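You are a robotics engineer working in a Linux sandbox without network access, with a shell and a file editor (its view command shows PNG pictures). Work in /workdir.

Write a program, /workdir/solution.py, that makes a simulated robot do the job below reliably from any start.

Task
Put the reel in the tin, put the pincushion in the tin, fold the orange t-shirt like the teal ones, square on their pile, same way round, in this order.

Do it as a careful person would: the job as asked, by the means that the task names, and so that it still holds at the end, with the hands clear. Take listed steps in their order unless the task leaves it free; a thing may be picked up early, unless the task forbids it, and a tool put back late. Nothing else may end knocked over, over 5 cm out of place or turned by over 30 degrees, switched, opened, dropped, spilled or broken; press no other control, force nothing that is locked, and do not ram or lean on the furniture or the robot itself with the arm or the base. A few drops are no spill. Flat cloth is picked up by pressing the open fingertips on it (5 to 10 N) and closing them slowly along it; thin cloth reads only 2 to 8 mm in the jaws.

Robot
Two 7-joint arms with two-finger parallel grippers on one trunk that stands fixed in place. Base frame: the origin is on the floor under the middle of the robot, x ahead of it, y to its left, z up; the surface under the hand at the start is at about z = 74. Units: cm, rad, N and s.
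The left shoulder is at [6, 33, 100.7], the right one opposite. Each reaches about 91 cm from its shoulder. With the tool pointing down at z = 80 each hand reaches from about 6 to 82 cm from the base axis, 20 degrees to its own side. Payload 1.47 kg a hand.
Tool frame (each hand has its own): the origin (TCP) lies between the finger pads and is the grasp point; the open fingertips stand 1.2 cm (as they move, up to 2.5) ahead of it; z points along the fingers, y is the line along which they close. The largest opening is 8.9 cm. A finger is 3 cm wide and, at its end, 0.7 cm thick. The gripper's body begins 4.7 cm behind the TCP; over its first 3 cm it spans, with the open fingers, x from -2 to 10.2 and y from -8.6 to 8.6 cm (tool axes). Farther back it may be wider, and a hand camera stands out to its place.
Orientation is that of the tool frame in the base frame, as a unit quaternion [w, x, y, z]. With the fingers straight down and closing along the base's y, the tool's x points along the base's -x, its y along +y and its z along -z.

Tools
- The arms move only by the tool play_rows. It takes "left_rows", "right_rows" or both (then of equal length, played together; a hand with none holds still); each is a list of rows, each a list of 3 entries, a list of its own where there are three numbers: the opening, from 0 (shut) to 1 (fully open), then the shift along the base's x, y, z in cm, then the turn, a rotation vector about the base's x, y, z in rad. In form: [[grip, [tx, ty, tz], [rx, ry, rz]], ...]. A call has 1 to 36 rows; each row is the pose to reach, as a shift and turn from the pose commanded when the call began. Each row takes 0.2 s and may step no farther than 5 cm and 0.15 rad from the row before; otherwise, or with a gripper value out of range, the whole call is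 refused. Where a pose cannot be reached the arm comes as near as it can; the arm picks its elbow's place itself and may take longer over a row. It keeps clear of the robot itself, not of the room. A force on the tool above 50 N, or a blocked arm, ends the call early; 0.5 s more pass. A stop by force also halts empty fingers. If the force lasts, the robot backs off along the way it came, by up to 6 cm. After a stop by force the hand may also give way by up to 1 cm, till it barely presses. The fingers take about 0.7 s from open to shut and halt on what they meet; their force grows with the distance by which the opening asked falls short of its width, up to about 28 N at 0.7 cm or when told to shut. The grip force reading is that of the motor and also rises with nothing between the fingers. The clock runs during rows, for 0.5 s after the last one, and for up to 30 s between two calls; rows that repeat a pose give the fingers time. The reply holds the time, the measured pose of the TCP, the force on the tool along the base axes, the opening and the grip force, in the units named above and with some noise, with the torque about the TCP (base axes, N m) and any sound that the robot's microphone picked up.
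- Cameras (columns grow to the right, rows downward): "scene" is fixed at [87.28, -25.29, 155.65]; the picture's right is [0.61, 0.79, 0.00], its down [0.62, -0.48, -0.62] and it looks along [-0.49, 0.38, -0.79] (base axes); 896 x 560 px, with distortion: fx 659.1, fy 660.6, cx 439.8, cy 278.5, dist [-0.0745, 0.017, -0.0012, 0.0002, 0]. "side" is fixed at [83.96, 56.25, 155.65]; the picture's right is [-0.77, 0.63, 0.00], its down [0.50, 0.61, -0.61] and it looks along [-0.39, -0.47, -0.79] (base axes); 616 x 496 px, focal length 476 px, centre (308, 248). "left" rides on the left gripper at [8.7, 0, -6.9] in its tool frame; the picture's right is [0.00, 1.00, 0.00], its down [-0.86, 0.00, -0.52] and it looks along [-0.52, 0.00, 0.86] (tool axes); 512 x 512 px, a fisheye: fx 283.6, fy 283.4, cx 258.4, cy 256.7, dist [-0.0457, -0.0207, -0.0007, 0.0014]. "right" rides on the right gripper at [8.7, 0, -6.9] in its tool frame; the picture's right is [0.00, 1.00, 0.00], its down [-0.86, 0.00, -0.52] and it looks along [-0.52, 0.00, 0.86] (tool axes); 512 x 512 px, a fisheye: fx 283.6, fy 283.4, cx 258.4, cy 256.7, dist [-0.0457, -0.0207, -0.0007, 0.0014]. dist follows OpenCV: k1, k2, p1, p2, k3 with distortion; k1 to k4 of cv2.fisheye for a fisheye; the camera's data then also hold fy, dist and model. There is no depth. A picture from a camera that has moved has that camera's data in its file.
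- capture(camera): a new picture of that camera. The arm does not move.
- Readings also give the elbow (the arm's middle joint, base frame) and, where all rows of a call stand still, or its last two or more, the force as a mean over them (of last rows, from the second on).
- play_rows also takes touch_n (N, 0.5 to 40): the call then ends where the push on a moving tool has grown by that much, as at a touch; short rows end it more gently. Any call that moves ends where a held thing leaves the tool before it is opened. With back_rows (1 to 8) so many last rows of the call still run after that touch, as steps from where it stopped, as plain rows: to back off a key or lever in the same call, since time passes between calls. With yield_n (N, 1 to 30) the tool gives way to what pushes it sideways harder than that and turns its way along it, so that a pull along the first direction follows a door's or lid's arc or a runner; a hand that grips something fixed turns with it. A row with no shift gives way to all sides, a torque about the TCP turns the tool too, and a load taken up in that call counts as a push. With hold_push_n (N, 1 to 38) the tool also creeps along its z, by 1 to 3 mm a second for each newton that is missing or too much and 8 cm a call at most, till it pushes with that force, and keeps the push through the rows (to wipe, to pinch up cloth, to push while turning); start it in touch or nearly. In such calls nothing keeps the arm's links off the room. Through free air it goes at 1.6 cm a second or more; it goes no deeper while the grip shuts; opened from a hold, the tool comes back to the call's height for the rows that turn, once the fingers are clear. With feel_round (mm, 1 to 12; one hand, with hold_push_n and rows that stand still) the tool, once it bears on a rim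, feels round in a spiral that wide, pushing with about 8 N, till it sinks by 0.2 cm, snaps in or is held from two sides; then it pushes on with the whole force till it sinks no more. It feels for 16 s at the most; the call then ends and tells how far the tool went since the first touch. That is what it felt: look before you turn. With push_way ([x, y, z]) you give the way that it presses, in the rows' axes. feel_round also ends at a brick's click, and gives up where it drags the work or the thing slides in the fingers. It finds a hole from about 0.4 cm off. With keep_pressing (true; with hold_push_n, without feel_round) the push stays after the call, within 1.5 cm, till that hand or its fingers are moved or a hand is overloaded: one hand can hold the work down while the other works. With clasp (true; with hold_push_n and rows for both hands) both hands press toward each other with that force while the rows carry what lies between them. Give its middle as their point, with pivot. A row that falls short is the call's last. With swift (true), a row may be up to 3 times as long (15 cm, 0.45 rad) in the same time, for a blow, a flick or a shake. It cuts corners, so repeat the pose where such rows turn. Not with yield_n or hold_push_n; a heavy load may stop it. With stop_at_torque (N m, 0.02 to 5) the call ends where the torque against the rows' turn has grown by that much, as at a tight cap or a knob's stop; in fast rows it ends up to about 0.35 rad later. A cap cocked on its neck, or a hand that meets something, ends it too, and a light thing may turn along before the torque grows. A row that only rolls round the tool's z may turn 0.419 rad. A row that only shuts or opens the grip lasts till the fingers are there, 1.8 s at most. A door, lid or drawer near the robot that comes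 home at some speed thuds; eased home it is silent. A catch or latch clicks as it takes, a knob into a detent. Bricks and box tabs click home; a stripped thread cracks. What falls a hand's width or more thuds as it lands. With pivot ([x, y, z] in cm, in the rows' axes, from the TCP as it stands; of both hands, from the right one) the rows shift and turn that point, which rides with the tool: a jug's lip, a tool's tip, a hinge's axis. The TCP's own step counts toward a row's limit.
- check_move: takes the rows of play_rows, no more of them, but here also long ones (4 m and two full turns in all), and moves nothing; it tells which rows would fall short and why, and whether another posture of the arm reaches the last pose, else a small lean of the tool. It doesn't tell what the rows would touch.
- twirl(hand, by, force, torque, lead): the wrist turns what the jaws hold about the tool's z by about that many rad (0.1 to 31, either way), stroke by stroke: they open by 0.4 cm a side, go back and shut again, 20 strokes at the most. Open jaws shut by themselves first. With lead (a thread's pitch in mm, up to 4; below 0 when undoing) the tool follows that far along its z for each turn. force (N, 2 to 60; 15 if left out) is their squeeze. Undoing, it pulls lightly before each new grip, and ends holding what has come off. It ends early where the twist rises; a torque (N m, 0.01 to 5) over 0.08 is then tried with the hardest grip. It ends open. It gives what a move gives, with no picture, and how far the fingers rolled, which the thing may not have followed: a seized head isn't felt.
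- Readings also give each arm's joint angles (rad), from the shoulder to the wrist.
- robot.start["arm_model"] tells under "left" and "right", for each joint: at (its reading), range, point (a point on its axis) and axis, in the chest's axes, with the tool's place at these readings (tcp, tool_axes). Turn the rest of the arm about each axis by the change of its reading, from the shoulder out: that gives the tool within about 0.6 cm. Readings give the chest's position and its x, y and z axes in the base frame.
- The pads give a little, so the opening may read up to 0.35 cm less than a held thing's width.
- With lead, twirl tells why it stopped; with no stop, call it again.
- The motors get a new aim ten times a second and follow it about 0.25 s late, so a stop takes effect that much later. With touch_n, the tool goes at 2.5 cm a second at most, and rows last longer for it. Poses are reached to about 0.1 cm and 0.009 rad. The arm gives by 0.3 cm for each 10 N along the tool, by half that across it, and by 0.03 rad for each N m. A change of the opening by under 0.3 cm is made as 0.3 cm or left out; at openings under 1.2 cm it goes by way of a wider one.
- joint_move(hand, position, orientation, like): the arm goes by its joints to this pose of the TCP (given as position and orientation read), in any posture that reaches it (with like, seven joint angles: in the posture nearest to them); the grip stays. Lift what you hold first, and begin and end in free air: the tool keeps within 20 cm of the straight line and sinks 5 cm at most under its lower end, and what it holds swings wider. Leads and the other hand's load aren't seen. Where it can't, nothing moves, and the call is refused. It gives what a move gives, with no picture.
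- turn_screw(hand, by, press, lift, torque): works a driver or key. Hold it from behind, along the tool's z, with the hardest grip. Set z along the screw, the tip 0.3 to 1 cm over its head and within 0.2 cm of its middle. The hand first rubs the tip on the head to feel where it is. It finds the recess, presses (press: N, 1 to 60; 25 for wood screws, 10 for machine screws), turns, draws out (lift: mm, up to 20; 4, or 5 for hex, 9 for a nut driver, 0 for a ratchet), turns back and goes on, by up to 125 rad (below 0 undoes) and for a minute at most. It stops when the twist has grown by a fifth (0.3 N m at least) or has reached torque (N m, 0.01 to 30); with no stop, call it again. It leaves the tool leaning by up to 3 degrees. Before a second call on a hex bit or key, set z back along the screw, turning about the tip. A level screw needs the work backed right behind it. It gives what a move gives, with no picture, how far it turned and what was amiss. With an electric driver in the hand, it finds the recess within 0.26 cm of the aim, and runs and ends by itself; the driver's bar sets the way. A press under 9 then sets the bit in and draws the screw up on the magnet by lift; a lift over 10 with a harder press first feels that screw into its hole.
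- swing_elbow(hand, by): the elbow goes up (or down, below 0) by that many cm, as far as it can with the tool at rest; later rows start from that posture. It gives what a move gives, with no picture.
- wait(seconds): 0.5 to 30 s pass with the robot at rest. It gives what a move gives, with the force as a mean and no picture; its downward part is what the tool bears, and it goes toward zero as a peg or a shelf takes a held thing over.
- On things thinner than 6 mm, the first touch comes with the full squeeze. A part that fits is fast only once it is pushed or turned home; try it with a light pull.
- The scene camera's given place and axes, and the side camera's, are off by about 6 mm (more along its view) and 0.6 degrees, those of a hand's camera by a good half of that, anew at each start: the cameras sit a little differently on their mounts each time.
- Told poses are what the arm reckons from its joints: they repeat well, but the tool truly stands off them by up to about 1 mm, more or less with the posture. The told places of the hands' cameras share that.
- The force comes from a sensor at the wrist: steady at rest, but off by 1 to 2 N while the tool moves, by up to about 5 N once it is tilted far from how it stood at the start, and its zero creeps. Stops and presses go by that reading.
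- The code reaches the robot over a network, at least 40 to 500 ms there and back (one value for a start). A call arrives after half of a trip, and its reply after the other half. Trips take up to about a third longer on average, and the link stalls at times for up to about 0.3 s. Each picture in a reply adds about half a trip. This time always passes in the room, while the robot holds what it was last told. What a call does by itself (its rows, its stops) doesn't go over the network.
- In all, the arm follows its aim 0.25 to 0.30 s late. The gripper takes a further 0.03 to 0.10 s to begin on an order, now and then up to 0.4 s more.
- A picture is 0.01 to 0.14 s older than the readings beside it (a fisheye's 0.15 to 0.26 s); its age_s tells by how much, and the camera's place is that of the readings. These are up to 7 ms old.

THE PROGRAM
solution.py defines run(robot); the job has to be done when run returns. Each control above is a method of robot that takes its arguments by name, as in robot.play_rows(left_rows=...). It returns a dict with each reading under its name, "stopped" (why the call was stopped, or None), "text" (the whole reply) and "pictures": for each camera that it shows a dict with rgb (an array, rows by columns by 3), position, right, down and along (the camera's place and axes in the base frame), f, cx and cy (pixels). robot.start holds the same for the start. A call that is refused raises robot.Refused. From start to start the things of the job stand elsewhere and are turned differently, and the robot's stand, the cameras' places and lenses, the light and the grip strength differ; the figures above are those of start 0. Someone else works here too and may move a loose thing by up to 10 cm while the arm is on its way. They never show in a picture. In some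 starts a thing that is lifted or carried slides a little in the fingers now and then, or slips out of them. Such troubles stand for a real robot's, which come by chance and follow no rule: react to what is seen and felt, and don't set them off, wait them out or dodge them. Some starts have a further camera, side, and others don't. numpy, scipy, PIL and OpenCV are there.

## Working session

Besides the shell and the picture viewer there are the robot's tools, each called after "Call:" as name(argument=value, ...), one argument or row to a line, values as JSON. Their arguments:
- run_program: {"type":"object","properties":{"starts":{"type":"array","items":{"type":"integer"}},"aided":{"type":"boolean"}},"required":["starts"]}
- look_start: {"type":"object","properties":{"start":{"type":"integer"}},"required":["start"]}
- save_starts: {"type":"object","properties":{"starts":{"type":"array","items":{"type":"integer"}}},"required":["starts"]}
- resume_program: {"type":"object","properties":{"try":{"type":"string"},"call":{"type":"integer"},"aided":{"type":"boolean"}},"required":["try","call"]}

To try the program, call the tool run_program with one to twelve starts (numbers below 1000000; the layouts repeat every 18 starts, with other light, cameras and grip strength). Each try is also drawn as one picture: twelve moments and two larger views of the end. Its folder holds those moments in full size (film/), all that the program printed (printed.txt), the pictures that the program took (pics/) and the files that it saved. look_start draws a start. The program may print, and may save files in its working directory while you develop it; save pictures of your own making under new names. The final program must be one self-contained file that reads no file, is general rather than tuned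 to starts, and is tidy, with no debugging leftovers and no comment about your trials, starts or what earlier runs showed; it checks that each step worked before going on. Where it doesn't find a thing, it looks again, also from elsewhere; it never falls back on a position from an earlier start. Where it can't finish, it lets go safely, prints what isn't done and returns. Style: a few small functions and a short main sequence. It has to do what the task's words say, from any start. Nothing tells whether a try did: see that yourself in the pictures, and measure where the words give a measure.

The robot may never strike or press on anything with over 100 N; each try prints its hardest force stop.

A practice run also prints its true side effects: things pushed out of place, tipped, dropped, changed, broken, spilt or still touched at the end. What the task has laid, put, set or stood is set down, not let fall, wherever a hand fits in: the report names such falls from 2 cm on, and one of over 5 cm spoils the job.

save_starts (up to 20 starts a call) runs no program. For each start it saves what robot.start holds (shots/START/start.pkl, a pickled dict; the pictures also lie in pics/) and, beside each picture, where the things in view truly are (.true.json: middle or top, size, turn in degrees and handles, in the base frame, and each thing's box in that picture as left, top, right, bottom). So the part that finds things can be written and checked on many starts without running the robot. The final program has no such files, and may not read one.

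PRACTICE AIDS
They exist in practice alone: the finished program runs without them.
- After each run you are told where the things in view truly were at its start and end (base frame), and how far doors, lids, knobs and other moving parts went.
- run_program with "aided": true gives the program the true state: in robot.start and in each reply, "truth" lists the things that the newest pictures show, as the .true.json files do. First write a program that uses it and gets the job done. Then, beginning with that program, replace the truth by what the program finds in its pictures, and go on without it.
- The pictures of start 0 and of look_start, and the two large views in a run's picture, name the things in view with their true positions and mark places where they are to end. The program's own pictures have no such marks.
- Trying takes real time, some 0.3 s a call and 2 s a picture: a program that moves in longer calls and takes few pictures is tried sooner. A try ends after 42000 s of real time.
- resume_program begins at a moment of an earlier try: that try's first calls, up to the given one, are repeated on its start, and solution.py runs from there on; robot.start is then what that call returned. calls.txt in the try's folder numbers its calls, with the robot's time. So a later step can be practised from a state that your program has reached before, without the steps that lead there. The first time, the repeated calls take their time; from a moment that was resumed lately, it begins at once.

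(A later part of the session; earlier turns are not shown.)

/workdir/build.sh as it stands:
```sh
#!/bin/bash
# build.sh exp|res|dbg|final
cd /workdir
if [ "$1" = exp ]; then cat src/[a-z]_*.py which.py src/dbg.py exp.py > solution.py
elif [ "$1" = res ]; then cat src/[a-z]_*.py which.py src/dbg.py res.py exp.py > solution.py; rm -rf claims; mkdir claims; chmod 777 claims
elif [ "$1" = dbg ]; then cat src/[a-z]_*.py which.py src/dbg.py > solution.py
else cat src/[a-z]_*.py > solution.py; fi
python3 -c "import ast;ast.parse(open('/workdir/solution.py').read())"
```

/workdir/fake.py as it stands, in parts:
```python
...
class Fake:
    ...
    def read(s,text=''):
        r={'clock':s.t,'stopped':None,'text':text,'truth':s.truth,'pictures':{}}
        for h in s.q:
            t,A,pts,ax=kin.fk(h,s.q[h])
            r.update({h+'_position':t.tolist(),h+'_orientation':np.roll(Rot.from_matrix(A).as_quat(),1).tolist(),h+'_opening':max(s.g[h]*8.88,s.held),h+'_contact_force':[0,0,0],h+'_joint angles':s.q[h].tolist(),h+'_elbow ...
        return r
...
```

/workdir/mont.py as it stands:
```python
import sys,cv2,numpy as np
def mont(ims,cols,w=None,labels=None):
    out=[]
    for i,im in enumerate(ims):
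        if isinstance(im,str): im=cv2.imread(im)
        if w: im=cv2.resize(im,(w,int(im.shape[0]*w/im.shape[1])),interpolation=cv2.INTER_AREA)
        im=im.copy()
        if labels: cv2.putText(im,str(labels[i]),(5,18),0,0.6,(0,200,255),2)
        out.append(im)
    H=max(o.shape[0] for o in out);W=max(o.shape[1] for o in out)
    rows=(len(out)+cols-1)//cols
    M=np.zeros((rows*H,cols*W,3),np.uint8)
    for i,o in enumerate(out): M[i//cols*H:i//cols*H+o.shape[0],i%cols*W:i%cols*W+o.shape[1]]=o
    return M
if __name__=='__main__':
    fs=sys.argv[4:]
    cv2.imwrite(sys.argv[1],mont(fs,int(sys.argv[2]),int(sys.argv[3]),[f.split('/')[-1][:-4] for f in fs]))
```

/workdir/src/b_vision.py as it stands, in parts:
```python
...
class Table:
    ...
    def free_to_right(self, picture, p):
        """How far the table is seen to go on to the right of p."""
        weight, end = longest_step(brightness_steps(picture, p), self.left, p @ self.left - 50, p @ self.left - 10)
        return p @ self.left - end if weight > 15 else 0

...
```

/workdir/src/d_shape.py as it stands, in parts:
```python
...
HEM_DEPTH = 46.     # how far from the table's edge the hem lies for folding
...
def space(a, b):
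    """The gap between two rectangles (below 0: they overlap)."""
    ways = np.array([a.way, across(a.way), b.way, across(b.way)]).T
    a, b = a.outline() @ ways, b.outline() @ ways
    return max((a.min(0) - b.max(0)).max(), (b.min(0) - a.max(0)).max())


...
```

```bash
cd /workdir; cat > ttab.py <<'E'
import sys,os,glob,json,pickle,numpy as np,cv2
G={};src=''.join(open(f).read() for f in sorted(glob.glob('/workdir/src/[a-z]_*.py')));exec(src,G)
L=pickle.load(open('/workdir/layouts.pkl','rb'))
def load(f):
    p=json.load(open(f));p['rgb']=cv2.imread(f[:-5]+'.png')[...,::-1].copy();return p
for d in sorted(glob.glob('/workdir/runs/014_start*')):
    i=int(d.split('start')[1]);fs=sorted(glob.glob(d+'/c[0-9]*.json'));P=[load(f) for f in fs[:2]]
    D=pickle.load(open(f'/workdir/shots/{i}/start.pkl','rb'))
    P+=[dict(D['pictures'][h],jaws=8.88) for h in('left','right')]
    tb=G['Table'](P);o=L[i]
    out=[]
    for f in fs:
        m=json.load(open(f))
        if 'scene' in f: continue
        p=load(f) if any('fold_shirt' in w for w in m['who']) else None
        if p is not None and G['gap'](p['position'],o['pile'][0])<25: out.append(round(tb.free_to_right(p,o['pile'][0]),1))
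    print(i,round(tb.near-o['near'],1),round(G['angle'](tb.inward,o['inward']),1),out)
E
python3 ttab.py
```

```text
0 0.0 -0.0 [np.float64(38.2), np.float64(38.2), np.float64(38.2), np.float64(38.2)]
1 0.0 -0.0 [np.float64(20.8), np.float64(20.8), np.float64(20.8), np.float64(20.8)]
11 0.5 2.5 [np.float64(28.7), np.float64(28.7), np.float64(28.7), np.float64(28.7)]
15 0.0 0.0 [np.float64(22.7), np.float64(22.7), np.float64(22.7)]
16 0.0 0.0 [np.float64(31.2)]
2 0.0 2.0 [np.float64(36.2), np.float64(36.2)]
3 0.5 -0.0 [np.float64(33.8), np.float64(33.8), np.float64(33.8), np.float64(33.8)]
5 0.0 0.0 [np.float64(28.2), np.float64(27.7), np.float64(27.7), np.float64(27.7)]
6 0.0 -0.0 [np.float64(38.2), np.float64(37.8), np.float64(38.2)]
7 0.0 -0.0 [np.float64(33.2), np.float64(33.2), np.float64(33.8), np.float64(33.8)]
8 0.5 -0.5 [0]
9 0.0 0.0 [np.float64(26.8)]
```

```bash
cd /workdir; cat >> ttab.py <<'E'
    if i in (8,3,1,9):
        for f in fs:
            m=json.load(open(f))
            if 'scene' not in f and G['gap'](m['position'],o['pile'][0])<30 and m['position'][2]>105:
                p=load(f);c=o['pile'][0];print('   ',f[-16:],m['who'][:3],np.round(m['position']),np.round(G['longest_step'](G['brightness_steps'](p,c),tb.left,c@tb.left-50,c@tb.left-10),1),round(c@tb.left))
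E
python3 ttab.py | grep -A8 '^[8319] ' | cut -c1-200
```

```text
1 0.0 -0.0 [np.float64(20.8), np.float64(20.8), np.float64(20.8), np.float64(20.8)]
    /c004_right.json ['__init__:545', '_scene:1416', 'run:1359'] [ 53. -26. 118.] [ 34.7 -56. ] -35
    /c052_right.json ['find:570', 'fold_shirt:1342', 'run:1363'] [ 77. -34. 114.] [ 26.2 -55.5] -35
    /c109_right.json ['find:570', 'put_on_pile:1312', 'fold_shirt:1348'] [ 77. -34. 114.] [ 26.2 -55.5] -35
    /c116_right.json ['look_at_shirt:762', 'see_bundle:1247', 'put_on_pile:1309'] [ 64.  -8. 112.] [  2.1 -55. ] -35
    /c118_right.json ['find:570', 'put_on_pile:1312', 'fold_shirt:1348'] [ 77. -34. 114.] [ 27.7 -55.5] -35
    /c126_right.json ['look_at_shirt:762', 'check_pile:1324', 'fold_shirt:1349'] [ 77. -33. 116.] [ 31.2 -55.5] -35
11 0.5 2.5 [np.float64(28.7), np.float64(28.7), np.float64(28.7), np.float64(28.7)]
15 0.0 0.0 [np.float64(22.7), np.float64(22.7), np.float64(22.7)]
--
3 0.5 -0.0 [np.float64(33.8), np.float64(33.8), np.float64(33.8), np.float64(33.8)]
    /c052_right.json ['find:570', 'fold_shirt:1342', 'run:1363'] [ 73.  -1. 114.] [ 21.8 -35.4] -2
    3/c065_left.json ['find:570', 'find_flap:911', 'take_sleeve:958'] [ 70.  22. 114.] [  0.  -51.4] -2
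    3/c115_left.json ['look_at_shirt:762', 'see_strip:1174', 'place_strip:1219'] [ 66.  24. 120.] [ 17.2 -34.4] -2
    3/c123_left.json ['look_at_shirt:762', 'see_bundle:1247', 'put_on_pile:1309'] [ 58.  25. 112.] [  0.  -51.4] -2
    /c125_right.json ['find:570', 'put_on_pile:1312', 'fold_shirt:1348'] [ 73.  -1. 114.] [ 20.5 -35.4] -2
    /c133_right.json ['look_at_shirt:762', 'see_bundle:1247', 'put_on_pile:1309'] [ 60.  23. 112.] [  0.  -51.4] -2
    /c135_right.json ['find:570', 'put_on_pile:1312', 'fold_shirt:1348'] [ 73.  -1. 114.] [ 21.5 -35.4] -2
    /c143_right.json ['look_at_shirt:762', 'check_pile:1324', 'fold_shirt:1349'] [ 71.  -1. 116.] [ 22.  -35.4] -2
--
8 0.5 -0.5 [0]
    /c052_right.json ['find:570', 'fold_shirt:1342', 'run:1363'] [ 74.  -3. 114.] [  6.4 -37.3] -5
    8/c065_left.json ['find:570', 'find_flap:911', 'take_sleeve:958'] [ 78.  23. 114.] [  0.  -54.3] -5
9 0.0 0.0 [np.float64(26.8)]
    /c004_right.json ['__init__:545', '_scene:1416', 'run:1359'] [ 53. -26. 118.] [ 20.7 -69. ] -42
    /c052_right.json ['find:570', 'fold_shirt:1342', 'run:1363'] [ 64. -42. 114.] [ 26.7 -69. ] -42
    /c058_right.json ['find:570', 'find_flap:911', 'take_sleeve:958'] [ 69. -17. 114.] [  9.9 -69. ] -42
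    /c070_right.json ['find:565', 'find_flap:911', 'take_sleeve:958'] [ 66. -33. 120.] [ 31. -69.] -42
```

View /workdir/runs/014_start8/c052_right.png

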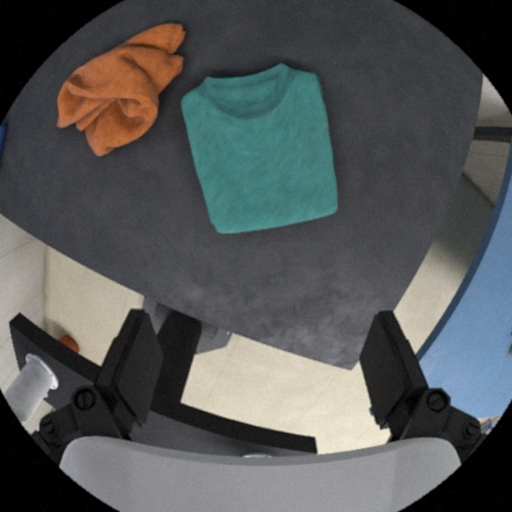

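```bash
cd /workdir; sed -i 's/if weight > 15 else 0/if weight > 4 else 0/' src/b_vision.py; ./build.sh dbg; D=b python3 dry.py 3 | head
```

```text
== 3
  lanes (s31 d46 a180) (s31 d46 a180) short 12.5 pile (s-2 d32 a19)
  slide 4.2 (s-2 d32 a19) (s-22 d32 a-0)
  lanes (s13 d46 a180) (s13 d46 a180) short 2.0 pile (s-22 d31 a1)
  slide 0 (s13 d32 a-178) (s13 d35 a180)
  across (s13 d47 a-180) pull 21 (s13 d24 a0)
  slide 4.2 (s-22 d32 a1) (s-18 d27 a13)
  lay (s13 d24 a0) (s-18 d27 a12) space 10.2 radii [65, 83, 70]
  slide 4.9 (s-18 d27 a12) (s-2 d32 a19)
  t 206
```

Call:
run_program(
  starts=[0,1,5,6,7,9,15,16,14,8,2,4],
  aided=true,
)

```text
start 0: the program ran to its end; ended at 409 s after 205 calls; force stops 1, the hardest at 56 N; side effects: none; picture: runs/016_start0/film.png
truly, at the start (base frame, cm): reel middle [50.7, 7.6, 75.5], turned -60.0 degrees; mending tin top [57.6, 35.3, 74.4], turned -57.0 degrees; pincushion middle [48.1, -13.1, 75.6], turned 76.0 degrees; orange t-shirt middle [64.8, -6.5, 76.6], its own corners (two of the hem, then the upper outer ends) [[66.3, -7.7, 74.1], [64.6, -1.2, 74.1], [63.5, 2.9, 74.5], [69.1, -15.4, 74.1]], the middle of its top edge [67.9, 4.5, 74.1], 24% lying open; tin middle [57.6, 35.3, 75.7], turned -57.0 degrees
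truly, at the end (base frame, cm): reel middle [55.4, 33.7, 75.9], turned -57.0 degrees; mending tin top [57.6, 35.3, 74.4], turned -57.0 degrees; pincushion middle [60.2, 37.0, 76.0], turned 157.0 degrees; orange t-shirt middle [76.5, -37.3, 79.6], its own corners (two of the hem, then the upper outer ends) [[84.6, -30.4, 79.1], [86.4, -33.5, 78.9], [73.5, -32.0, 79.2], [80.0, -42.6, 79.5]], the middle of its top edge [84.0, -30.4, 80.5], 24% lying open
Not done: fold the shirt onto the pile (time).

start 1: the program ran to its end; ended at 311 s after 195 calls; force stops 0; side effects: none; picture: runs/016_start1/film.png
truly, at the start (base frame, cm): reel middle [49.8, 26.4, 75.5], turned -36.0 degrees; mending tin top [59.5, 43.6, 74.4], turned -48.0 degrees; pincushion middle [53.9, -17.9, 75.6], turned 157.0 degrees; orange t-shirt middle [59.5, 6.0, 76.6], its own corners (two of the hem, then the upper outer ends) [[61.1, 4.9, 74.1], [59.1, 11.3, 74.1], [57.8, 15.3, 74.5], [64.3, -2.7, 74.1]], the middle of its top edge [62.2, 17.2, 74.1], 23% lying open; tin middle [59.5, 43.6, 75.7], turned -48.0 degrees
truly, at the end (base frame, cm): reel middle [57.7, 41.9, 75.9], turned -49.0 degrees; mending tin top [59.5, 43.6, 74.4], turned -48.0 degrees; pincushion middle [61.8, 45.9, 76.0], turned -117.0 degrees; orange t-shirt middle [75.4, -33.4, 79.9], its own corners (two of the hem, then the upper outer ends) [[81.7, -28.3, 78.3], [82.7, -31.9, 78.4], [76.4, -36.9, 79.0], [75.7, -34.2, 80.8]], the middle of its top edge [84.8, -29.9, 78.6], 23% lying open

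start 5: the program ran to its end; ended at 383 s after 215 calls; force stops 0; side effects: none; picture: runs/016_start5/film.png
truly, at the start (base frame, cm): reel middle [56.3, 12.7, 75.5], turned 171.0 degrees; mending tin top [69.9, 34.1, 74.4], turned -158.0 degrees; pincushion middle [60.6, -5.0, 75.6], turned 107.0 degrees; orange t-shirt middle [75.4, 12.3, 76.6], its own corners (two of the hem, then the upper outer ends) [[77.3, 12.4, 74.1], [71.9, 16.3, 74.1], [68.4, 18.8, 74.5], [84.4, 8.2, 74.1]], the middle of its top edge [70.8, 22.9, 74.1], 24% lying open
truly, at the end (base frame, cm): reel middle [73.2, 33.1, 75.9], turned 22.0 degrees; mending tin top [69.7, 34.6, 74.4], turned -158.0 degrees; pincushion middle [68.6, 37.2, 76.0], turned 78.0 degrees; orange t-shirt middle [78.6, -21.1, 79.6], its own corners (two of the hem, then the upper outer ends) [[91.9, -16.9, 79.6], [90.5, -21.4, 78.7], [75.5, -16.1, 79.6], [75.8, -23.6, 80.1]], the middle of its top edge [86.3, -19.6, 80.1], 25% lying open

start 6: the program ran to its end; ended at 404 s after 205 calls; force stops 0; side effects: none; picture: runs/016_start6/film.png
truly, at the start (base frame, cm): reel middle [56.4, 30.9, 75.5], turned 159.0 degrees; mending tin top [53.6, 16.2, 74.4], turned -92.0 degrees; pincushion middle [60.6, -36.5, 75.6], turned -68.0 degrees; orange t-shirt middle [68.4, -8.5, 76.6], its own corners (two of the hem, then the upper outer ends) [[70.0, -9.5, 74.1], [67.8, -3.2, 74.1], [66.5, 0.8, 74.5], [73.3, -17.1, 74.1]], the middle of its top edge [70.8, 2.7, 74.1], 24% lying open; tin middle [53.6, 16.2, 75.7], turned -92.0 degrees
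truly, at the end (base frame, cm): reel middle [50.6, 29.0, 75.9], turned -91.0 degrees; mending tin top [53.5, 28.7, 74.4], turned -92.0 degrees; pincushion middle [56.4, 29.0, 76.0], turned -66.0 degrees; orange t-shirt middle [77.0, -35.7, 79.4], its own corners (two of the hem, then the upper outer ends) [[89.8, -33.7, 79.1], [86.9, -40.5, 79.2], [74.9, -30.6, 79.3], [78.3, -37.6, 79.5]], the middle of its top edge [86.8, -39.2, 79.6], 26% lying open
Not done: fold the shirt onto the pile (time).

start 7: the program ran to its end; ended at 347 s after 207 calls; force stops 0; side effects: none; picture: runs/016_start7/film.png
truly, at the start (base frame, cm): reel middle [51.0, 28.7, 75.5], turned 43.0 degrees; mending tin top [54.7, 47.5, 74.4], turned -63.0 degrees; pincushion middle [48.4, -28.3, 75.6], turned -25.0 degrees; orange t-shirt middle [62.7, 9.2, 76.6], its own corners (two of the hem, then the upper outer ends) [[64.4, 8.4, 74.1], [61.3, 14.3, 74.1], [59.2, 18.0, 74.5], [68.9, 1.5, 74.1]], the middle of its top edge [63.2, 20.7, 74.1], 24% lying open; tin middle [54.7, 47.5, 75.7], turned -63.0 degrees; folded teal t-shirt middle [69.1, -16.2, 77.1], turned -110.0 degrees; folded teal t-shirt middle [69.6, -16.9, 75.0], turned -113.0 degrees
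truly, at the end (base frame, cm): reel middle [52.6, 46.6, 75.9], turned 117.0 degrees; mending tin top [54.7, 47.5, 74.4], turned -63.0 degrees; pincushion middle [57.3, 49.3, 76.0], turned 60.0 degrees; orange t-shirt middle [67.7, -16.7, 79.7], its own corners (two of the hem, then the upper outer ends) [[79.5, -16.8, 79.3], [75.8, -23.0, 78.5], [65.1, -13.5, 79.0], [66.7, -15.4, 80.2]], the middle of its top edge [77.1, -19.2, 79.0], 26% lying open

start 9: the program ran to its end; ended at 402 s after 215 calls; force stops 0; side effects: none; picture: runs/016_start9/film.png
truly, at the start (base frame, cm): reel middle [56.4, 5.2, 75.5], turned -156.0 degrees; mending tin top [76.8, 24.8, 74.4], turned -76.0 degrees; pincushion middle [50.7, -24.4, 75.6], turned -67.0 degrees; orange t-shirt middle [69.3, -17.7, 76.6], its own corners (two of the hem, then the upper outer ends) [[71.1, -18.0, 74.1], [66.8, -12.9, 74.1], [64.0, -9.7, 74.5], [77.1, -23.8, 74.1]], the middle of its top edge [67.3, -6.3, 74.1], 24% lying open; folded teal t-shirt middle [64.1, -42.3, 77.1], turned -66.0 degrees; folded teal t-shirt middle [65.4, -42.7, 75.0], turned -68.0 degrees
truly, at the end (base frame, cm): reel middle [74.0, 24.2, 75.9], turned 103.0 degrees; mending tin top [76.8, 24.8, 74.4], turned -76.0 degrees; pincushion middle [79.9, 25.4, 76.0], turned -1.0 degrees; orange t-shirt middle [62.7, -42.3, 79.5], its own corners (two of the hem, then the upper outer ends) [[73.2, -35.6, 76.9], [75.4, -41.6, 77.6], [61.8, -36.4, 79.0], [65.4, -43.4, 79.9]], the middle of its top edge [69.8, -37.3, 80.4], 26% lying open

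start 15: the program ran to its end; ended at 415 s after 218 calls; force stops 2, the hardest at 64 N; side effects: none; picture: runs/016_start15/film.png
truly, at the start (base frame, cm): reel middle [53.4, 16.7, 75.5], turned 144.0 degrees; mending tin top [75.9, 35.5, 74.4], turned -151.0 degrees; pincushion middle [66.6, -7.8, 75.6], turned 86.0 degrees; orange t-shirt middle [76.3, 7.3, 76.6], its own corners (two of the hem, then the upper outer ends) [[78.0, 6.4, 74.1], [75.4, 12.6, 74.1], [73.7, 16.5, 74.5], [81.8, -0.9, 74.1]], the middle of its top edge [77.9, 18.7, 74.1], 24% lying open; folded teal t-shirt middle [66.5, -26.9, 77.1], turned -56.0 degrees; folded teal t-shirt middle [67.6, -27.3, 75.0], turned -59.0 degrees
truly, at the end (base frame, cm): reel middle [75.2, 45.6, 75.9], turned -152.0 degrees; mending tin top [76.1, 42.8, 74.4], turned -152.0 degrees; pincushion middle [77.6, 40.6, 76.0], turned 59.0 degrees; orange t-shirt middle [65.3, -27.7, 79.5], its own corners (two of the hem, then the upper outer ends) [[72.5, -23.0, 78.7], [76.4, -26.3, 78.6], [66.6, -25.7, 79.0], [66.2, -26.7, 79.6]], the middle of its top edge [75.2, -24.0, 78.3], 25% lying open
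Not done: fold the shirt onto the pile (time).

start 16: the program ran to its end; ended at 327 s after 199 calls; force stops 0; side effects: none; picture: runs/016_start16/film.png
truly, at the start (base frame, cm): reel middle [55.1, 12.6, 75.5], turned -108.0 degrees; mending tin top [65.4, 29.3, 74.4], turned -125.0 degrees; pincushion middle [56.0, -23.0, 75.6], turned 177.0 degrees; orange t-shirt middle [70.6, -17.8, 76.6], its own corners (two of the hem, then the upper outer ends) [[72.5, -18.0, 74.1], [67.7, -13.3, 74.1], [64.7, -10.3, 74.5], [78.9, -23.2, 74.1]], the middle of its top edge [67.7, -6.6, 74.1], 24% lying open; tin middle [65.4, 29.3, 75.7], turned -125.0 degrees
truly, at the end (base frame, cm): reel middle [62.9, 30.9, 75.9], turned -125.0 degrees; mending tin top [65.5, 29.3, 74.4], turned -125.0 degrees; pincushion middle [67.8, 27.4, 76.0], turned -170.0 degrees; orange t-shirt middle [76.3, -38.2, 79.9], its own corners (two of the hem, then the upper outer ends) [[89.6, -37.0, 78.9], [86.4, -42.4, 78.8], [74.6, -34.1, 80.3], [75.7, -41.1, 80.9]], the middle of its top edge [86.1, -38.0, 81.0], 24% lying open

start 14: the program ran to its end; ended at 342 s after 214 calls; force stops 0; side effects: none; picture: runs/016_start14/film.png
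truly, at the start (base frame, cm): reel middle [56.3, 28.4, 75.5], turned 145.0 degrees; mending tin top [60.6, 50.6, 74.4], turned 23.0 degrees; pincushion middle [47.6, 16.8, 75.6], turned 133.0 degrees; orange t-shirt middle [69.1, 22.1, 76.6], its own corners (two of the hem, then the upper outer ends) [[70.8, 21.2, 74.1], [68.2, 27.4, 74.1], [66.5, 31.2, 74.5], [74.7, 13.9, 74.1]], the middle of its top edge [70.6, 33.5, 74.1], 24% lying open; tin middle [60.6, 50.6, 75.7], turned 23.0 degrees; folded teal t-shirt middle [71.0, -4.2, 77.1], turned -86.0 degrees; folded teal t-shirt middle [72.4, -4.7, 75.0], turned -89.0 degrees
truly, at the end (base frame, cm): reel middle [61.5, 47.5, 75.9], turned -68.0 degrees; mending tin top [60.6, 50.6, 74.4], turned 23.0 degrees; pincushion middle [59.3, 53.4, 76.0], turned 87.0 degrees; orange t-shirt middle [69.7, -5.2, 79.6], its own corners (two of the hem, then the upper outer ends) [[81.5, -0.1, 78.2], [82.8, -9.9, 79.3], [67.8, -8.7, 79.0], [71.8, -10.4, 79.8]], the middle of its top edge [78.2, -3.3, 80.6], 25% lying open

start 8: the program ran to its end; ended at 370 s after 242 calls; force stops 1, the hardest at 54 N; side effects: none; picture: runs/016_start8/film.png
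truly, at the start (base frame, cm): reel middle [61.9, 41.8, 75.5], turned -68.0 degrees; mending tin top [60.4, 58.0, 74.4], turned 94.0 degrees; pincushion middle [57.5, 9.3, 75.6], turned 101.0 degrees; orange t-shirt middle [78.4, 22.1, 76.6], its own corners (two of the hem, then the upper outer ends) [[80.3, 22.2, 74.1], [74.9, 26.2, 74.1], [71.5, 28.7, 74.5], [87.3, 17.8, 74.1]], the middle of its top edge [73.9, 32.7, 74.1], 24% lying open; folded teal t-shirt middle [76.4, -2.6, 77.1], turned -56.0 degrees; tin middle [60.4, 58.0, 75.7], turned 94.0 degrees; folded teal t-shirt middle [77.6, -3.0, 75.0], turned -58.0 degrees
truly, at the end (base frame, cm): reel middle [57.8, 58.0, 75.9], turned 95.0 degrees; mending tin top [60.5, 58.1, 74.4], turned 94.0 degrees; pincushion middle [63.4, 58.6, 76.0], turned 129.0 degrees; orange t-shirt middle [76.0, -4.7, 79.5], its own corners (two of the hem, then the upper outer ends) [[83.8, 4.8, 78.3], [87.0, -1.1, 78.7], [75.4, 2.0, 79.4], [80.4, -9.7, 80.0]], the middle of its top edge [83.3, 1.1, 79.3], 25% lying open

start 2: the program ran to its end; ended at 411 s after 189 calls; force stops 0; side effects: none; picture: runs/016_start2/film.png
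truly, at the start (base frame, cm): reel middle [61.7, -15.6, 75.5], turned -164.0 degrees; mending tin top [76.4, -19.0, 74.4], turned 63.0 degrees; pincushion middle [43.1, -32.6, 75.6], turned 130.0 degrees; orange t-shirt middle [60.2, -41.2, 76.6], its own corners (two of the hem, then the upper outer ends) [[60.9, -43.0, 74.1], [62.6, -36.5, 74.1], [63.6, -32.4, 74.5], [59.7, -51.1, 74.1]], the middle of its top edge [68.3, -33.1, 74.1], 24% lying open; folded teal t-shirt middle [43.4, -75.6, 77.1], turned -165.0 degrees; tin middle [76.4, -19.0, 75.7], turned 63.0 degrees; folded teal t-shirt middle [43.1, -76.4, 75.0], turned -168.0 degrees
truly, at the end (base frame, cm): reel middle [72.7, -18.5, 75.9], turned -105.0 degrees; mending tin top [76.5, -18.5, 74.4], turned 63.0 degrees; pincushion middle [78.7, -19.9, 76.0], turned 103.0 degrees; orange t-shirt middle [65.6, -33.4, 75.2], its own corners (two of the hem, then the upper outer ends) [[80.0, -27.0, 78.1], [82.1, -28.4, 77.6], [58.8, -40.7, 77.2], [57.5, -36.9, 75.7]], the middle of its top edge [50.8, -42.1, 74.2], 37% lying open
Not done: fold the shirt onto the pile (time).

start 4: the program ran to its end; ended at 332 s after 202 calls; force stops 0; side effects: none; picture: runs/016_start4/film.png
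truly, at the start (base frame, cm): reel middle [71.8, -35.7, 75.5], turned 11.0 degrees; mending tin top [74.6, -16.7, 74.4], turned -87.0 degrees; pincushion middle [41.1, -47.3, 75.6], turned 77.0 degrees; orange t-shirt middle [57.5, -54.3, 76.6], its own corners (two of the hem, then the upper outer ends) [[58.1, -56.2, 74.1], [60.6, -50.0, 74.1], [62.1, -46.0, 74.5], [55.6, -64.1, 74.1]], the middle of its top edge [66.7, -47.4, 74.1], 24% lying open; folded teal t-shirt middle [46.5, -79.6, 77.1], turned -160.0 degrees; folded teal t-shirt middle [46.4, -80.4, 75.0], turned -162.0 degrees; tin middle [74.6, -16.7, 75.7], turned -87.0 degrees
truly, at the end (base frame, cm): reel middle [71.9, -14.2, 75.9], turned 92.0 degrees; mending tin top [75.1, -16.2, 74.4], turned -87.0 degrees; pincushion middle [77.6, -15.8, 76.0], turned 102.0 degrees; orange t-shirt middle [66.4, -32.9, 75.4], its own corners (two of the hem, then the upper outer ends) [[81.9, -21.5, 74.7], [83.4, -26.6, 76.5], [61.3, -40.2, 75.7], [57.1, -34.2, 75.2]], the middle of its top edge [49.7, -39.4, 75.0], 34% lying open
Not done: fold the shirt onto the pile (the shoulders of the shirt could not be gripped).
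```

```bash
cd /workdir; mkdir -p old/src016; cp src/* old/src016/; for s in 0 1 5 6; do echo "=== $s"; grep '^M' runs/016_start$s/log.txt | grep -v '^M  stage' | cut -c3-230; done
```

```text
=== 0
var A
see t96 teal 4.2 (s-37.1 d36.2 a33) [21.1,17.5] ends [11.0,10.9] [8.5,9.0,9.3] [8.7,8.9,9.1] [('[-0.3,-0.2]', 0), ('[0.4,-1.2]', -3)] 
lanes t99 (s-1.1 d46.0 a-180) (s-1.1 d46.0 a-180) 0.0
flap ('left', 1) [69.9,-15.3,75.0] o 0.48 S3 [69.8,-14.8,74.4]
tip [55.0,10.9,91.2] S2,h1 [[55.3,10.9,90.7],[63.1,8.0,90.1]]
other True 0.4 0.32
hem t151 31.9
grip True [0.24, 0.36]
flat t177 True (s-0.5 d44.9 a-179) [[-0.0,-14.4],[0.3,15.2],[32.0,24.3],[33.4,-21.6],[42.3,0.9]] z76.1
grip True [0.24]
side [30.0,-23.8] [31.5,3.3]
grip True [0.28]
side [30.0,24.7] [31.5,-4.2]
strip t224 (s0.3 d45.4 a-177) [11.6,13.4,9.1,8.9,8.6] [11.2,13.5,7.5,7.7,7.9] L [43.2,42.8,43.8]
grip True [0.2]
side [7.3,-15.3] [3.0,-3.5]
grip True [0.24]
side [5.1,14.3] [3.0,3.5]
strip t272 (s0.1 d45.6 a-177) [9.4,9.2,8.9,8.6,8.3] [9.5,7.8,7.9,8.1,8.3] L [43.5,43.0,44.0]
grip False [3.16, 3.16]
across 14.1 None
strip t291 (s-1.0 d42.3 a-177) [10.0,9.8,9.2,8.6,8.0] [9.0,7.5,7.7,8.3,8.4] L [40.3,43.0,43.0]
press 0.5 [-0.7,0.0,4.7]
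slide (s-1.6 d30.4 a-177) (s-1.3 d34.8 a-180) ()
strip t308 (s-1.6 d46.6 a180) [9.5,9.5,9.1,8.7,8.1] [9.7,8.1,7.9,8.1,8.1] L [42.8,42.8,43.0]
grip True [0.44, 0.68]
across 14.7 (s-1.5 d29.6 a-0)
see t333 orange 1.2 (s-2.0 d33.1 a0) [20.4,18.0] ends [11.0,10.6] [8.3,8.9,9.8] [8.7,8.9,9.0]  [[8.9,3.5],[8.0,-2.7],[-2.1,5.9],[-1.6,-6.3],[8.2,1.7]] z77.9
see t336 teal 4.2 (s-37.1 d36.2 a34) [21.2,17.5] ends [11.1,11.0] [8.6,9.0,9.3] [8.6,9.0,9.2] [('[-0.4,-0.2]', 0), ('[0.4,-1.2]', -3)] 
press -0.2 [-0.8,1.0,4.5]
slide (s-37.1 d36.2 a34) (s-25.7 d21.1 a10) (4.2,)
see t352 teal 4.2 (s-26.4 d21.4 a15) [21.2,17.5] ends [11.1,11.0] [8.5,9.0,9.3] [8.7,9.0,9.1] [('[-0.2,-0.3]', 0), ('[1.1,-0.7]', -3)] 
see t355 orange 1.2 (s-2.0 d33.0 a0) [20.4,18.0] ends [11.1,10.6] [8.5,8.9,9.8] [8.7,9.1,9.0]  [[9.0,3.5],[8.0,-2.8],[-2.0,5.9],[-1.5,-6.3],[8.3,1.7]] z77.9
grip True [0.92, 0.88]
see t388 orange 5.4 (s-25.9 d22.4 a15) [20.4,17.4] ends [11.2,10.4] [8.1,8.9,9.2] [8.8,8.7,8.1] [('[-1.3,-0.5]', 1), ('[0.1,-0.9]', -2)] [[8.9,1.0],[8.7,-2.8],[-1.4,5.7],[-1.8,-6.6],[8.3,1.4]] z81.9
see t390 teal+orange 5.2 (s-26.0 d22.5 a14) [20.4,17.8] ends [11.2,10.3] [8.1,9.1,9.5] [8.9,8.7,8.9] [('[-1.3,-0.4]', 1), ('[0.0,-0.8]', -2)] [[8.8,1.3],[8.7,-2.5],[-1.5,5.8],[-1.8,-6.5],[8.2,1.6]] z81.9
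press 0.4 [-0.1,0.1,4.4]
slide (s-26.0 d22.5 a14) (s-37.1 d36.2 a33) (4.9,)
=== 1
var B
see t71 teal 4.2 (s-34.5 d35.1 a26) [20.9,17.4] ends [10.9,10.8] [8.5,8.9,9.2] [8.6,8.9,9.0] [('[-0.2,0.4]', 1), ('[0.7,-0.6]', -2)] 
lanes t74 (s-0.5 d46.0 a-180) (s-0.5 d46.0 a-180) 0.0
flap ('left', 1) [65.1,-2.5,75.0] o 0.59 S3 [64.9,-2.1,74.4]
tip [55.8,9.2,90.4] S2,h1 [[55.6,10.9,89.8],[68.0,11.2,89.7]]
other True 0.48 0.45
hem t117 31.4
grip True [0.31, 0.28]
flat t140 True (s0.1 d45.5 a-180) [[0.6,-14.4],[1.5,15.2],[29.5,18.0],[30.3,-17.8],[43.3,0.2]] z77.3
grip True [0.31]
side [29.5,-23.0] [31.0,2.5]
grip True [0.48]
side [30.0,19.9] [31.5,0.6]
strip t176 (s0.1 d44.0 a174) [10.6,13.8,8.8,7.9,8.5] [10.8,13.3,6.9,6.7,9.1] L [42.5,41.4,40.7]
grip True [0.25]
side [7.0,-15.0] [3.0,-3.5]
grip True [0.28]
side [10.2,13.6] [3.0,3.5]
strip t213 (s1.4 d47.8 a177) [9.2,8.9,8.5,8.5,8.4] [9.1,8.6,7.6,6.6,8.6] L [44.7,43.3,42.6]
grip True [0.2, 0.39]
across 16.2 (s2.3 d29.3 a-3)
see t235 orange 1.2 (s1.9 d30.4 a-8) [21.3,17.1] ends [11.0,11.1] [8.2,8.4,9.0] [8.4,8.7,9.0]  [[9.0,3.2],[8.5,-2.7],[-4.3,-3.5],[-3.6,-0.2],[9.6,-0.6]] z78.7
see t239 teal 4.2 (s-34.6 d35.1 a26) [21.0,17.4] ends [11.0,10.9] [8.6,8.9,9.2] [8.6,8.9,9.1] [('[-0.1,0.4]', 1), ('[0.7,-0.6]', -2)] 
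press -0.5 [-2.0,0.6,4.4]
slide (s-34.6 d35.1 a26) (s-23.6 d22.9 a11) (4.2,)
see t254 teal 4.2 (s-23.7 d23.4 a13) [21.0,17.4] ends [11.0,10.8] [8.5,9.0,9.2] [8.6,8.9,9.1] [('[-0.4,0.2]', 0), ('[1.0,-0.1]', -3)] 
see t259 orange 1.2 (s1.9 d30.5 a-8) [21.3,17.2] ends [11.0,11.0] [8.2,8.5,9.1] [8.4,8.7,9.0]  [[9.0,3.2],[8.5,-2.7],[-4.3,-3.6],[-3.6,-0.3],[9.6,-0.7]] z78.7
grip True [0.64, 0.73]
see t288 orange 5.4 (s-23.8 d24.6 a16) [20.3,17.5] ends [10.8,10.2] [8.1,8.8,9.2] [8.2,8.8,9.0] [('[-1.5,0.6]', -3), ('[-0.2,0.3]', -6)] [[6.5,2.5],[6.0,-1.5],[-1.6,-3.7],[-1.6,-1.0],[8.1,-0.4]] z83.0
see t289 teal+orange 5.2 (s-23.9 d24.1 a16) [21.5,17.7] ends [11.4,10.8] [8.9,8.6,9.1] [8.3,9.0,9.3] [('[-1.0,0.5]', -3), ('[0.3,0.2]', -6)] [[7.0,2.5],[6.5,-1.5],[-1.1,-3.7],[-1.1,-1.0],[8.6,-0.4]] z83.0
press 0.6 [0.0,0.2,3.9]
slide (s-23.9 d24.1 a16) (s-34.5 d35.1 a26) (4.9,)
see t304 teal+orange 5.2 (s-33.9 d33.9 a23) [21.8,17.5] ends [11.4,11.1] [9.0,9.0,9.0] [8.1,8.8,9.2] [('[-1.2,0.7]', -3), ('[0.0,0.0]', -6)] [[7.2,2.2],[6.7,-1.5],[-1.1,-3.5],[-0.6,-0.8],[9.4,-0.5]] z82.5
=== 5
var C
see t90 teal 4.2 (s-21.5 d34.3 a10) [20.7,17.2] ends [10.9,10.7] [8.4,8.9,9.1] [8.5,8.8,9.0] [('[-0.0,0.3]', 0), ('[1.4,0.2]', -3)] 
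lanes t93 (s9.5 d46.0 a180) (s9.5 d46.0 a180) 5.0
tin slid
flap ('left', 1) [84.5,8.2,75.0] o 0.53 S3 [84.3,8.4,74.1]
tip [54.2,8.3,91.1] S2,h1 [[53.9,9.6,91.3],[65.6,8.5,92.0]]
other True 0.47 0.35
hem t148 31.3
grip True [0.35, 0.28]
flat t172 True (s9.6 d40.8 a180) [[0.5,-15.3],[0.2,14.6],[31.8,24.0],[29.9,-18.0],[42.3,0.8]] z76.5
grip True [0.28]
side [30.0,-22.1] [31.5,1.6]
grip True [0.28]
side [30.5,24.9] [32.0,-4.4]
strip t216 (s9.6 d38.2 a-180) [11.1,12.3,8.5,8.9,8.0] [8.7,13.5,6.3,6.9,7.2] L [41.2,38.8,39.4]
grip True [0.33]
side [11.8,-14.0] [3.0,-3.5]
grip True [0.4]
side [8.2,13.4] [3.0,3.5]
strip t251 (s9.7 d41.8 a-180) [8.3,7.7,7.6,8.1,7.5] [8.5,7.3,6.8,7.7,7.9] L [42.2,41.8,42.3]
press 0.5 [-1.0,0.7,4.6]
slide (s9.6 d29.8 a-180) (s10.3 d35.0 a178) ()
strip t264 (s9.9 d46.7 a179) [8.3,7.9,7.9,8.3,7.4] [8.7,7.7,6.7,7.7,7.8] L [41.9,41.5,42.4]
grip True [0.33, 0.47]
across 22.0 (s10.4 d22.4 a-1)
see t290 orange 1.2 (s10.6 d26.9 a12) [21.3,16.6] ends [11.5,10.8] [7.9,8.0,9.0] [8.3,8.0,8.0]  [[10.3,2.4],[10.5,-1.8],[-5.8,5.4],[-5.7,-1.9],[6.2,-1.0]] z79.2
see t294 teal 4.2 (s-21.5 d34.3 a10) [20.8,17.2] ends [10.8,10.8] [8.5,8.9,9.1] [8.5,8.8,9.1] [('[-0.0,0.3]', 0), ('[1.4,0.1]', -3)] 
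press -0.2 [-1.7,0.7,4.6]
slide (s-21.5 d34.3 a10) (s-14.8 d24.8 a18) (4.2,)
see t307 teal 4.2 (s-14.8 d24.9 a17) [20.7,17.2] ends [10.8,10.8] [8.3,8.9,9.1] [8.5,8.7,9.0] [('[0.1,0.2]', 0), ('[1.3,-0.2]', -2)] 
see t312 orange 1.2 (s10.6 d26.9 a11) [21.6,16.6] ends [11.6,11.0] [7.9,7.8,9.0] [8.3,8.0,8.1]  [[10.3,2.4],[10.5,-1.7],[-5.9,5.4],[-5.7,-1.9],[6.2,-1.0]] z79.2
grip True [0.6, 0.85]
see t348 orange 5.4 (s-14.8 d27.0 a17) [22.2,16.1] ends [11.7,12.0] [7.6,8.2,8.9] [8.2,8.2,8.3] [('[-2.0,0.9]', 0), ('[-0.7,0.5]', -2)] [[11.9,1.5],[9.5,-2.6],[-4.5,5.6],[-5.3,-1.8],[5.4,0.6]] z82.4
see t350 teal+orange 5.2 (s-14.6 d26.4 a17) [22.8,16.8] ends [12.0,12.5] [8.2,8.8,8.7] [8.7,8.6,8.7] [('[-1.5,0.5]', 0), ('[-0.3,0.1]', -2)] [[12.4,1.1],[10.0,-3.0],[-4.0,5.2],[-4.9,-2.2],[5.8,0.2]] z82.4
press 0.4 [-0.2,0.6,3.2]
slide (s-14.6 d26.4 a17) (s-21.5 d34.3 a10) (4.9,)
see t361 teal+orange 5.2 (s-20.4 d33.4 a12) [22.9,17.0] ends [12.0,12.5] [8.4,8.9,8.8] [8.5,9.0,8.8] [('[-1.6,0.5]', 0), ('[-0.2,0.3]', -3)] [[12.3,1.0],[10.0,-3.1],[-3.6,5.2],[-4.9,-2.2],[6.2,-0.5]] z82.3
tin slid
=== 6
var D
see t91 teal 4.2 (s-36.6 d36.2 a-11) [20.9,17.3] ends [10.9,10.8] [8.5,8.9,9.1] [8.5,8.8,9.1] [('[0.1,-0.8]', -1), ('[1.2,-1.9]', -4)] 
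lanes t95 (s-4.6 d46.0 a-180) (s-4.6 d46.0 a-180) 0.0
tin slid
flap ('left', 1) [73.8,-16.5,75.0] o 0.68 S3 [74.0,-16.5,74.3]
tip [52.5,11.0,91.9] S2,h1 [[53.3,12.7,91.7],[61.7,7.1,91.3]]
other True 0.42 0.34
hem t161 31.5
grip True [0.23, 0.23]
flat t187 True (s-5.3 d44.8 a178) [[-0.1,-14.4],[-1.3,13.6],[29.0,21.8],[33.8,-19.1],[41.6,2.6]] z76.8
grip True [0.19]
side [30.0,-21.7] [30.0,1.2]
grip True [0.34]
side [30.0,23.2] [30.0,-2.7]
strip t234 (s-4.0 d45.5 a177) [10.5,12.6,8.8,8.7,8.2] [10.1,12.8,9.5,8.4,8.8] L [43.0,42.6,41.8]
grip True [0.15]
side [5.9,-15.6] [3.0,-3.5]
grip True [0.34]
side [7.2,12.7] [3.0,3.5]
strip t286 (s-3.6 d46.5 a178) [8.3,8.7,9.0,8.4,8.0] [8.4,7.8,7.7,8.6,9.0] L [44.1,43.3,42.8]
grip True [0.19, 0.27]
across 15.9 (s-2.9 d28.2 a-2)
see t311 orange 1.2 (s-2.5 d31.4 a-6) [20.0,18.6] ends [11.2,10.6] [9.5,9.4,9.0] [8.6,9.6,10.2]  [[8.2,-0.8],[8.0,-5.3],[-4.8,4.0],[-0.2,-1.6],[9.0,-2.5]] z78.2
see t315 teal 4.2 (s-36.6 d36.2 a-11) [20.8,17.2] ends [10.9,10.8] [8.4,8.9,9.1] [8.5,8.8,9.0] [('[0.2,-0.8]', -1), ('[1.2,-1.9]', -4)] 
press -0.2 [-0.7,-0.6,4.2]
slide (s-36.6 d36.2 a-11) (s-25.8 d20.8 a10) (4.2,)
see t333 teal 4.2 (s-26.1 d21.7 a6) [20.8,17.2] ends [10.9,10.8] [8.4,8.9,9.1] [8.5,8.9,9.1] [('[-0.0,-0.7]', -1), ('[1.3,-1.2]', -3)] 
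see t335 orange 1.2 (s-2.5 d31.5 a-6) [20.2,18.6] ends [11.3,10.7] [9.5,9.4,9.1] [8.7,9.6,10.3]  [[8.2,-0.8],[8.0,-5.3],[-4.8,4.0],[-0.2,-1.6],[8.9,-2.5]] z78.2
grip True [0.57, 1.06]
see t370 orange 5.4 (s-25.5 d23.8 a4) [20.2,19.0] ends [11.8,10.7] [8.6,9.7,9.7] [8.3,10.1,10.8] [('[-2.3,-1.2]', 0), ('[-1.0,-1.7]', -2)] [[10.7,3.6],[8.7,-3.7],[-4.6,4.1],[-0.4,-1.9],[7.6,-1.8]] z81.8
see t372 teal+orange 5.2 (s-25.4 d23.6 a4) [20.8,19.0] ends [12.4,11.1] [8.5,9.7,9.8] [8.8,10.4,10.9] [('[-2.1,-1.3]', 0), ('[-0.9,-1.8]', -2)] [[10.8,3.5],[8.8,-3.8],[-4.5,4.0],[-0.3,-1.9],[7.8,-1.9]] z81.8
press 0.6 [0.2,-0.5,3.0]
slide (s-25.4 d23.6 a4) (s-36.6 d36.2 a-11) (4.9,)
see t386 teal+orange 5.2 (s-35.7 d34.4 a-13) [22.2,18.8] ends [12.0,11.3] [8.6,9.7,10.2] [8.5,9.7,10.2] [('[-1.3,-0.9]', 5), ('[-0.1,-2.1]', 2)] [[11.4,4.5],[9.9,-2.8],[-4.0,4.3],[0.8,-1.8],[9.2,-1.5]] z81.8
press 0.6 [0.0,-0.1,4.3]
slide (s-35.7 d34.4 a-13) (s-36.6 d36.2 a-11) (4.9,)
```

```bash
cd /workdir; cat st2.py ortho.py; ls runs/016_start1 | head -80
```

```text
"""st2.py out run cols half cell pattern starts... : ortho hand pictures whose caller matches, one row per start"""
import sys,glob,json,cv2,re
from ortho import *
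out,run,cols,half,cell,pat=sys.argv[1:7];cols=int(cols)
ims=[];labs=[]
for s in sys.argv[7:]:
    fs=[f for f in sorted(glob.glob(f'runs/{run}_start{s}/c*_*t.png')) if re.search(pat,' '.join(json.load(open(f[:-4]+'.json'))['who']))][-cols:]
    row=[]
    for f in fs:
        m=load(f);T=m.get('truth');z=74.8;c=None
        if T: c=np.array(T['centre']);z=79.3 if 'check_pile' in str(m['who']) else 75.2 if 'bundle' in str(m['who']) else 74.8
        row.append(ortho(f,float(half),float(cell),z,c))
    labs+=[s+' '+f.split('/')[-1][:4] for f in fs]+['']*(cols-len(fs))
    ims+=row+[np.zeros((10,10,3),np.uint8)]*(cols-len(fs))
cv2.imwrite(out,mont(ims,cols*int(__import__('os').environ.get('K',1)),None,labs))
"""ortho.py out cols half cell file... : top-down redraw of hand pictures with truth marks"""
import sys,cv2,json,numpy as np
from mont import mont
G={};exec(open('/workdir/src/a_motion.py').read()+open('/workdir/src/b_vision.py').read(),G)
def load(f):
    m=json.load(open(f[:-4]+'.json'));m['rgb']=cv2.imread(f);return m
def ortho(f,half=32,cell=.15,z=74.6,c=None):
    m=load(f);T=m.get('truth')
    if c is None:
        c=np.array(m['position'])+np.array(m['along'])*(m['position'][2]-74)/max(-m['along'][2],.3)
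        if T and T['neck'][2]>70:c=np.array(T['centre'])
    v=G['Map'](m,G['at'](c,z),half,cell,rows=(-1,0,0),columns=(0,-1,0));im=v.rgb.copy()
    if T:
        for k,p in enumerate(T['own_corners']+[T['neck']]):
            i=((np.array(p)-v.origin)@v.axes.T/v.cell).astype(int);cv2.putText(im,'0123N'[k],(int(i[1])-4,int(i[0])+4),0,.45,(255,255,255),1)
    return im
if __name__=='__main__':
    fs=sys.argv[5:]
    cv2.imwrite(sys.argv[1],mont([ortho(f,float(sys.argv[3]),float(sys.argv[4])) for f in fs],int(sys.argv[2]),None,[f.split('/')[-2][9:]+' '+f.split('/')[-1][:4] for f in fs]))
c003_left.json
c003_left.png
c004_right.json
c004_right.png
c006_left.json
c006_left.png
c008_left.json
c008_left.png
c010_left.json
c010_left.png
c011_left.json
c011_left.png
c013_left.json
c013_left.png
c018_left.json
c018_left.png
c025_left.json
c025_left.png
c027_left.json
c027_left.png
c029_left.json
c029_left.png
c031_right.json
c031_right.png
c033_left.json
c033_left.png
c034_left.json
c034_left.png
c036_left.json
c036_left.png
c041_left.json
c041_left.png
c048_left.json
c048_left.png
c050_left.json
c050_left.png
c052_right.json
c052_right.png
c054_right.json
c054_right.png
c056_left.json
c056_left.png
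c058_left.json
c058_left.png
c060_left.json
c060_left.png
c065_right.json
c065_right.png
c067_right.json
c067_right.png
c069_scene.json
c069_scene.png
c073_right.json
c073_right.png
c081_left.json
c081_left.png
c086_scene.json
c086_scene.png
c088_scene.json
c088_scene.png
c090_scene.json
c090_scene.png
c092_scene.json
c092_scene.png
c094_scene.json
c094_scene.png
c099_scene.json
c099_scene.png
c101_scene.json
c101_scene.png
c103_scene.json
c103_scene.png
c105_scene.json
c105_scene.png
c107_scene.json
c107_scene.png
c109_left.json
c109_left.png
c114_scene.json
c114_scene.png
```

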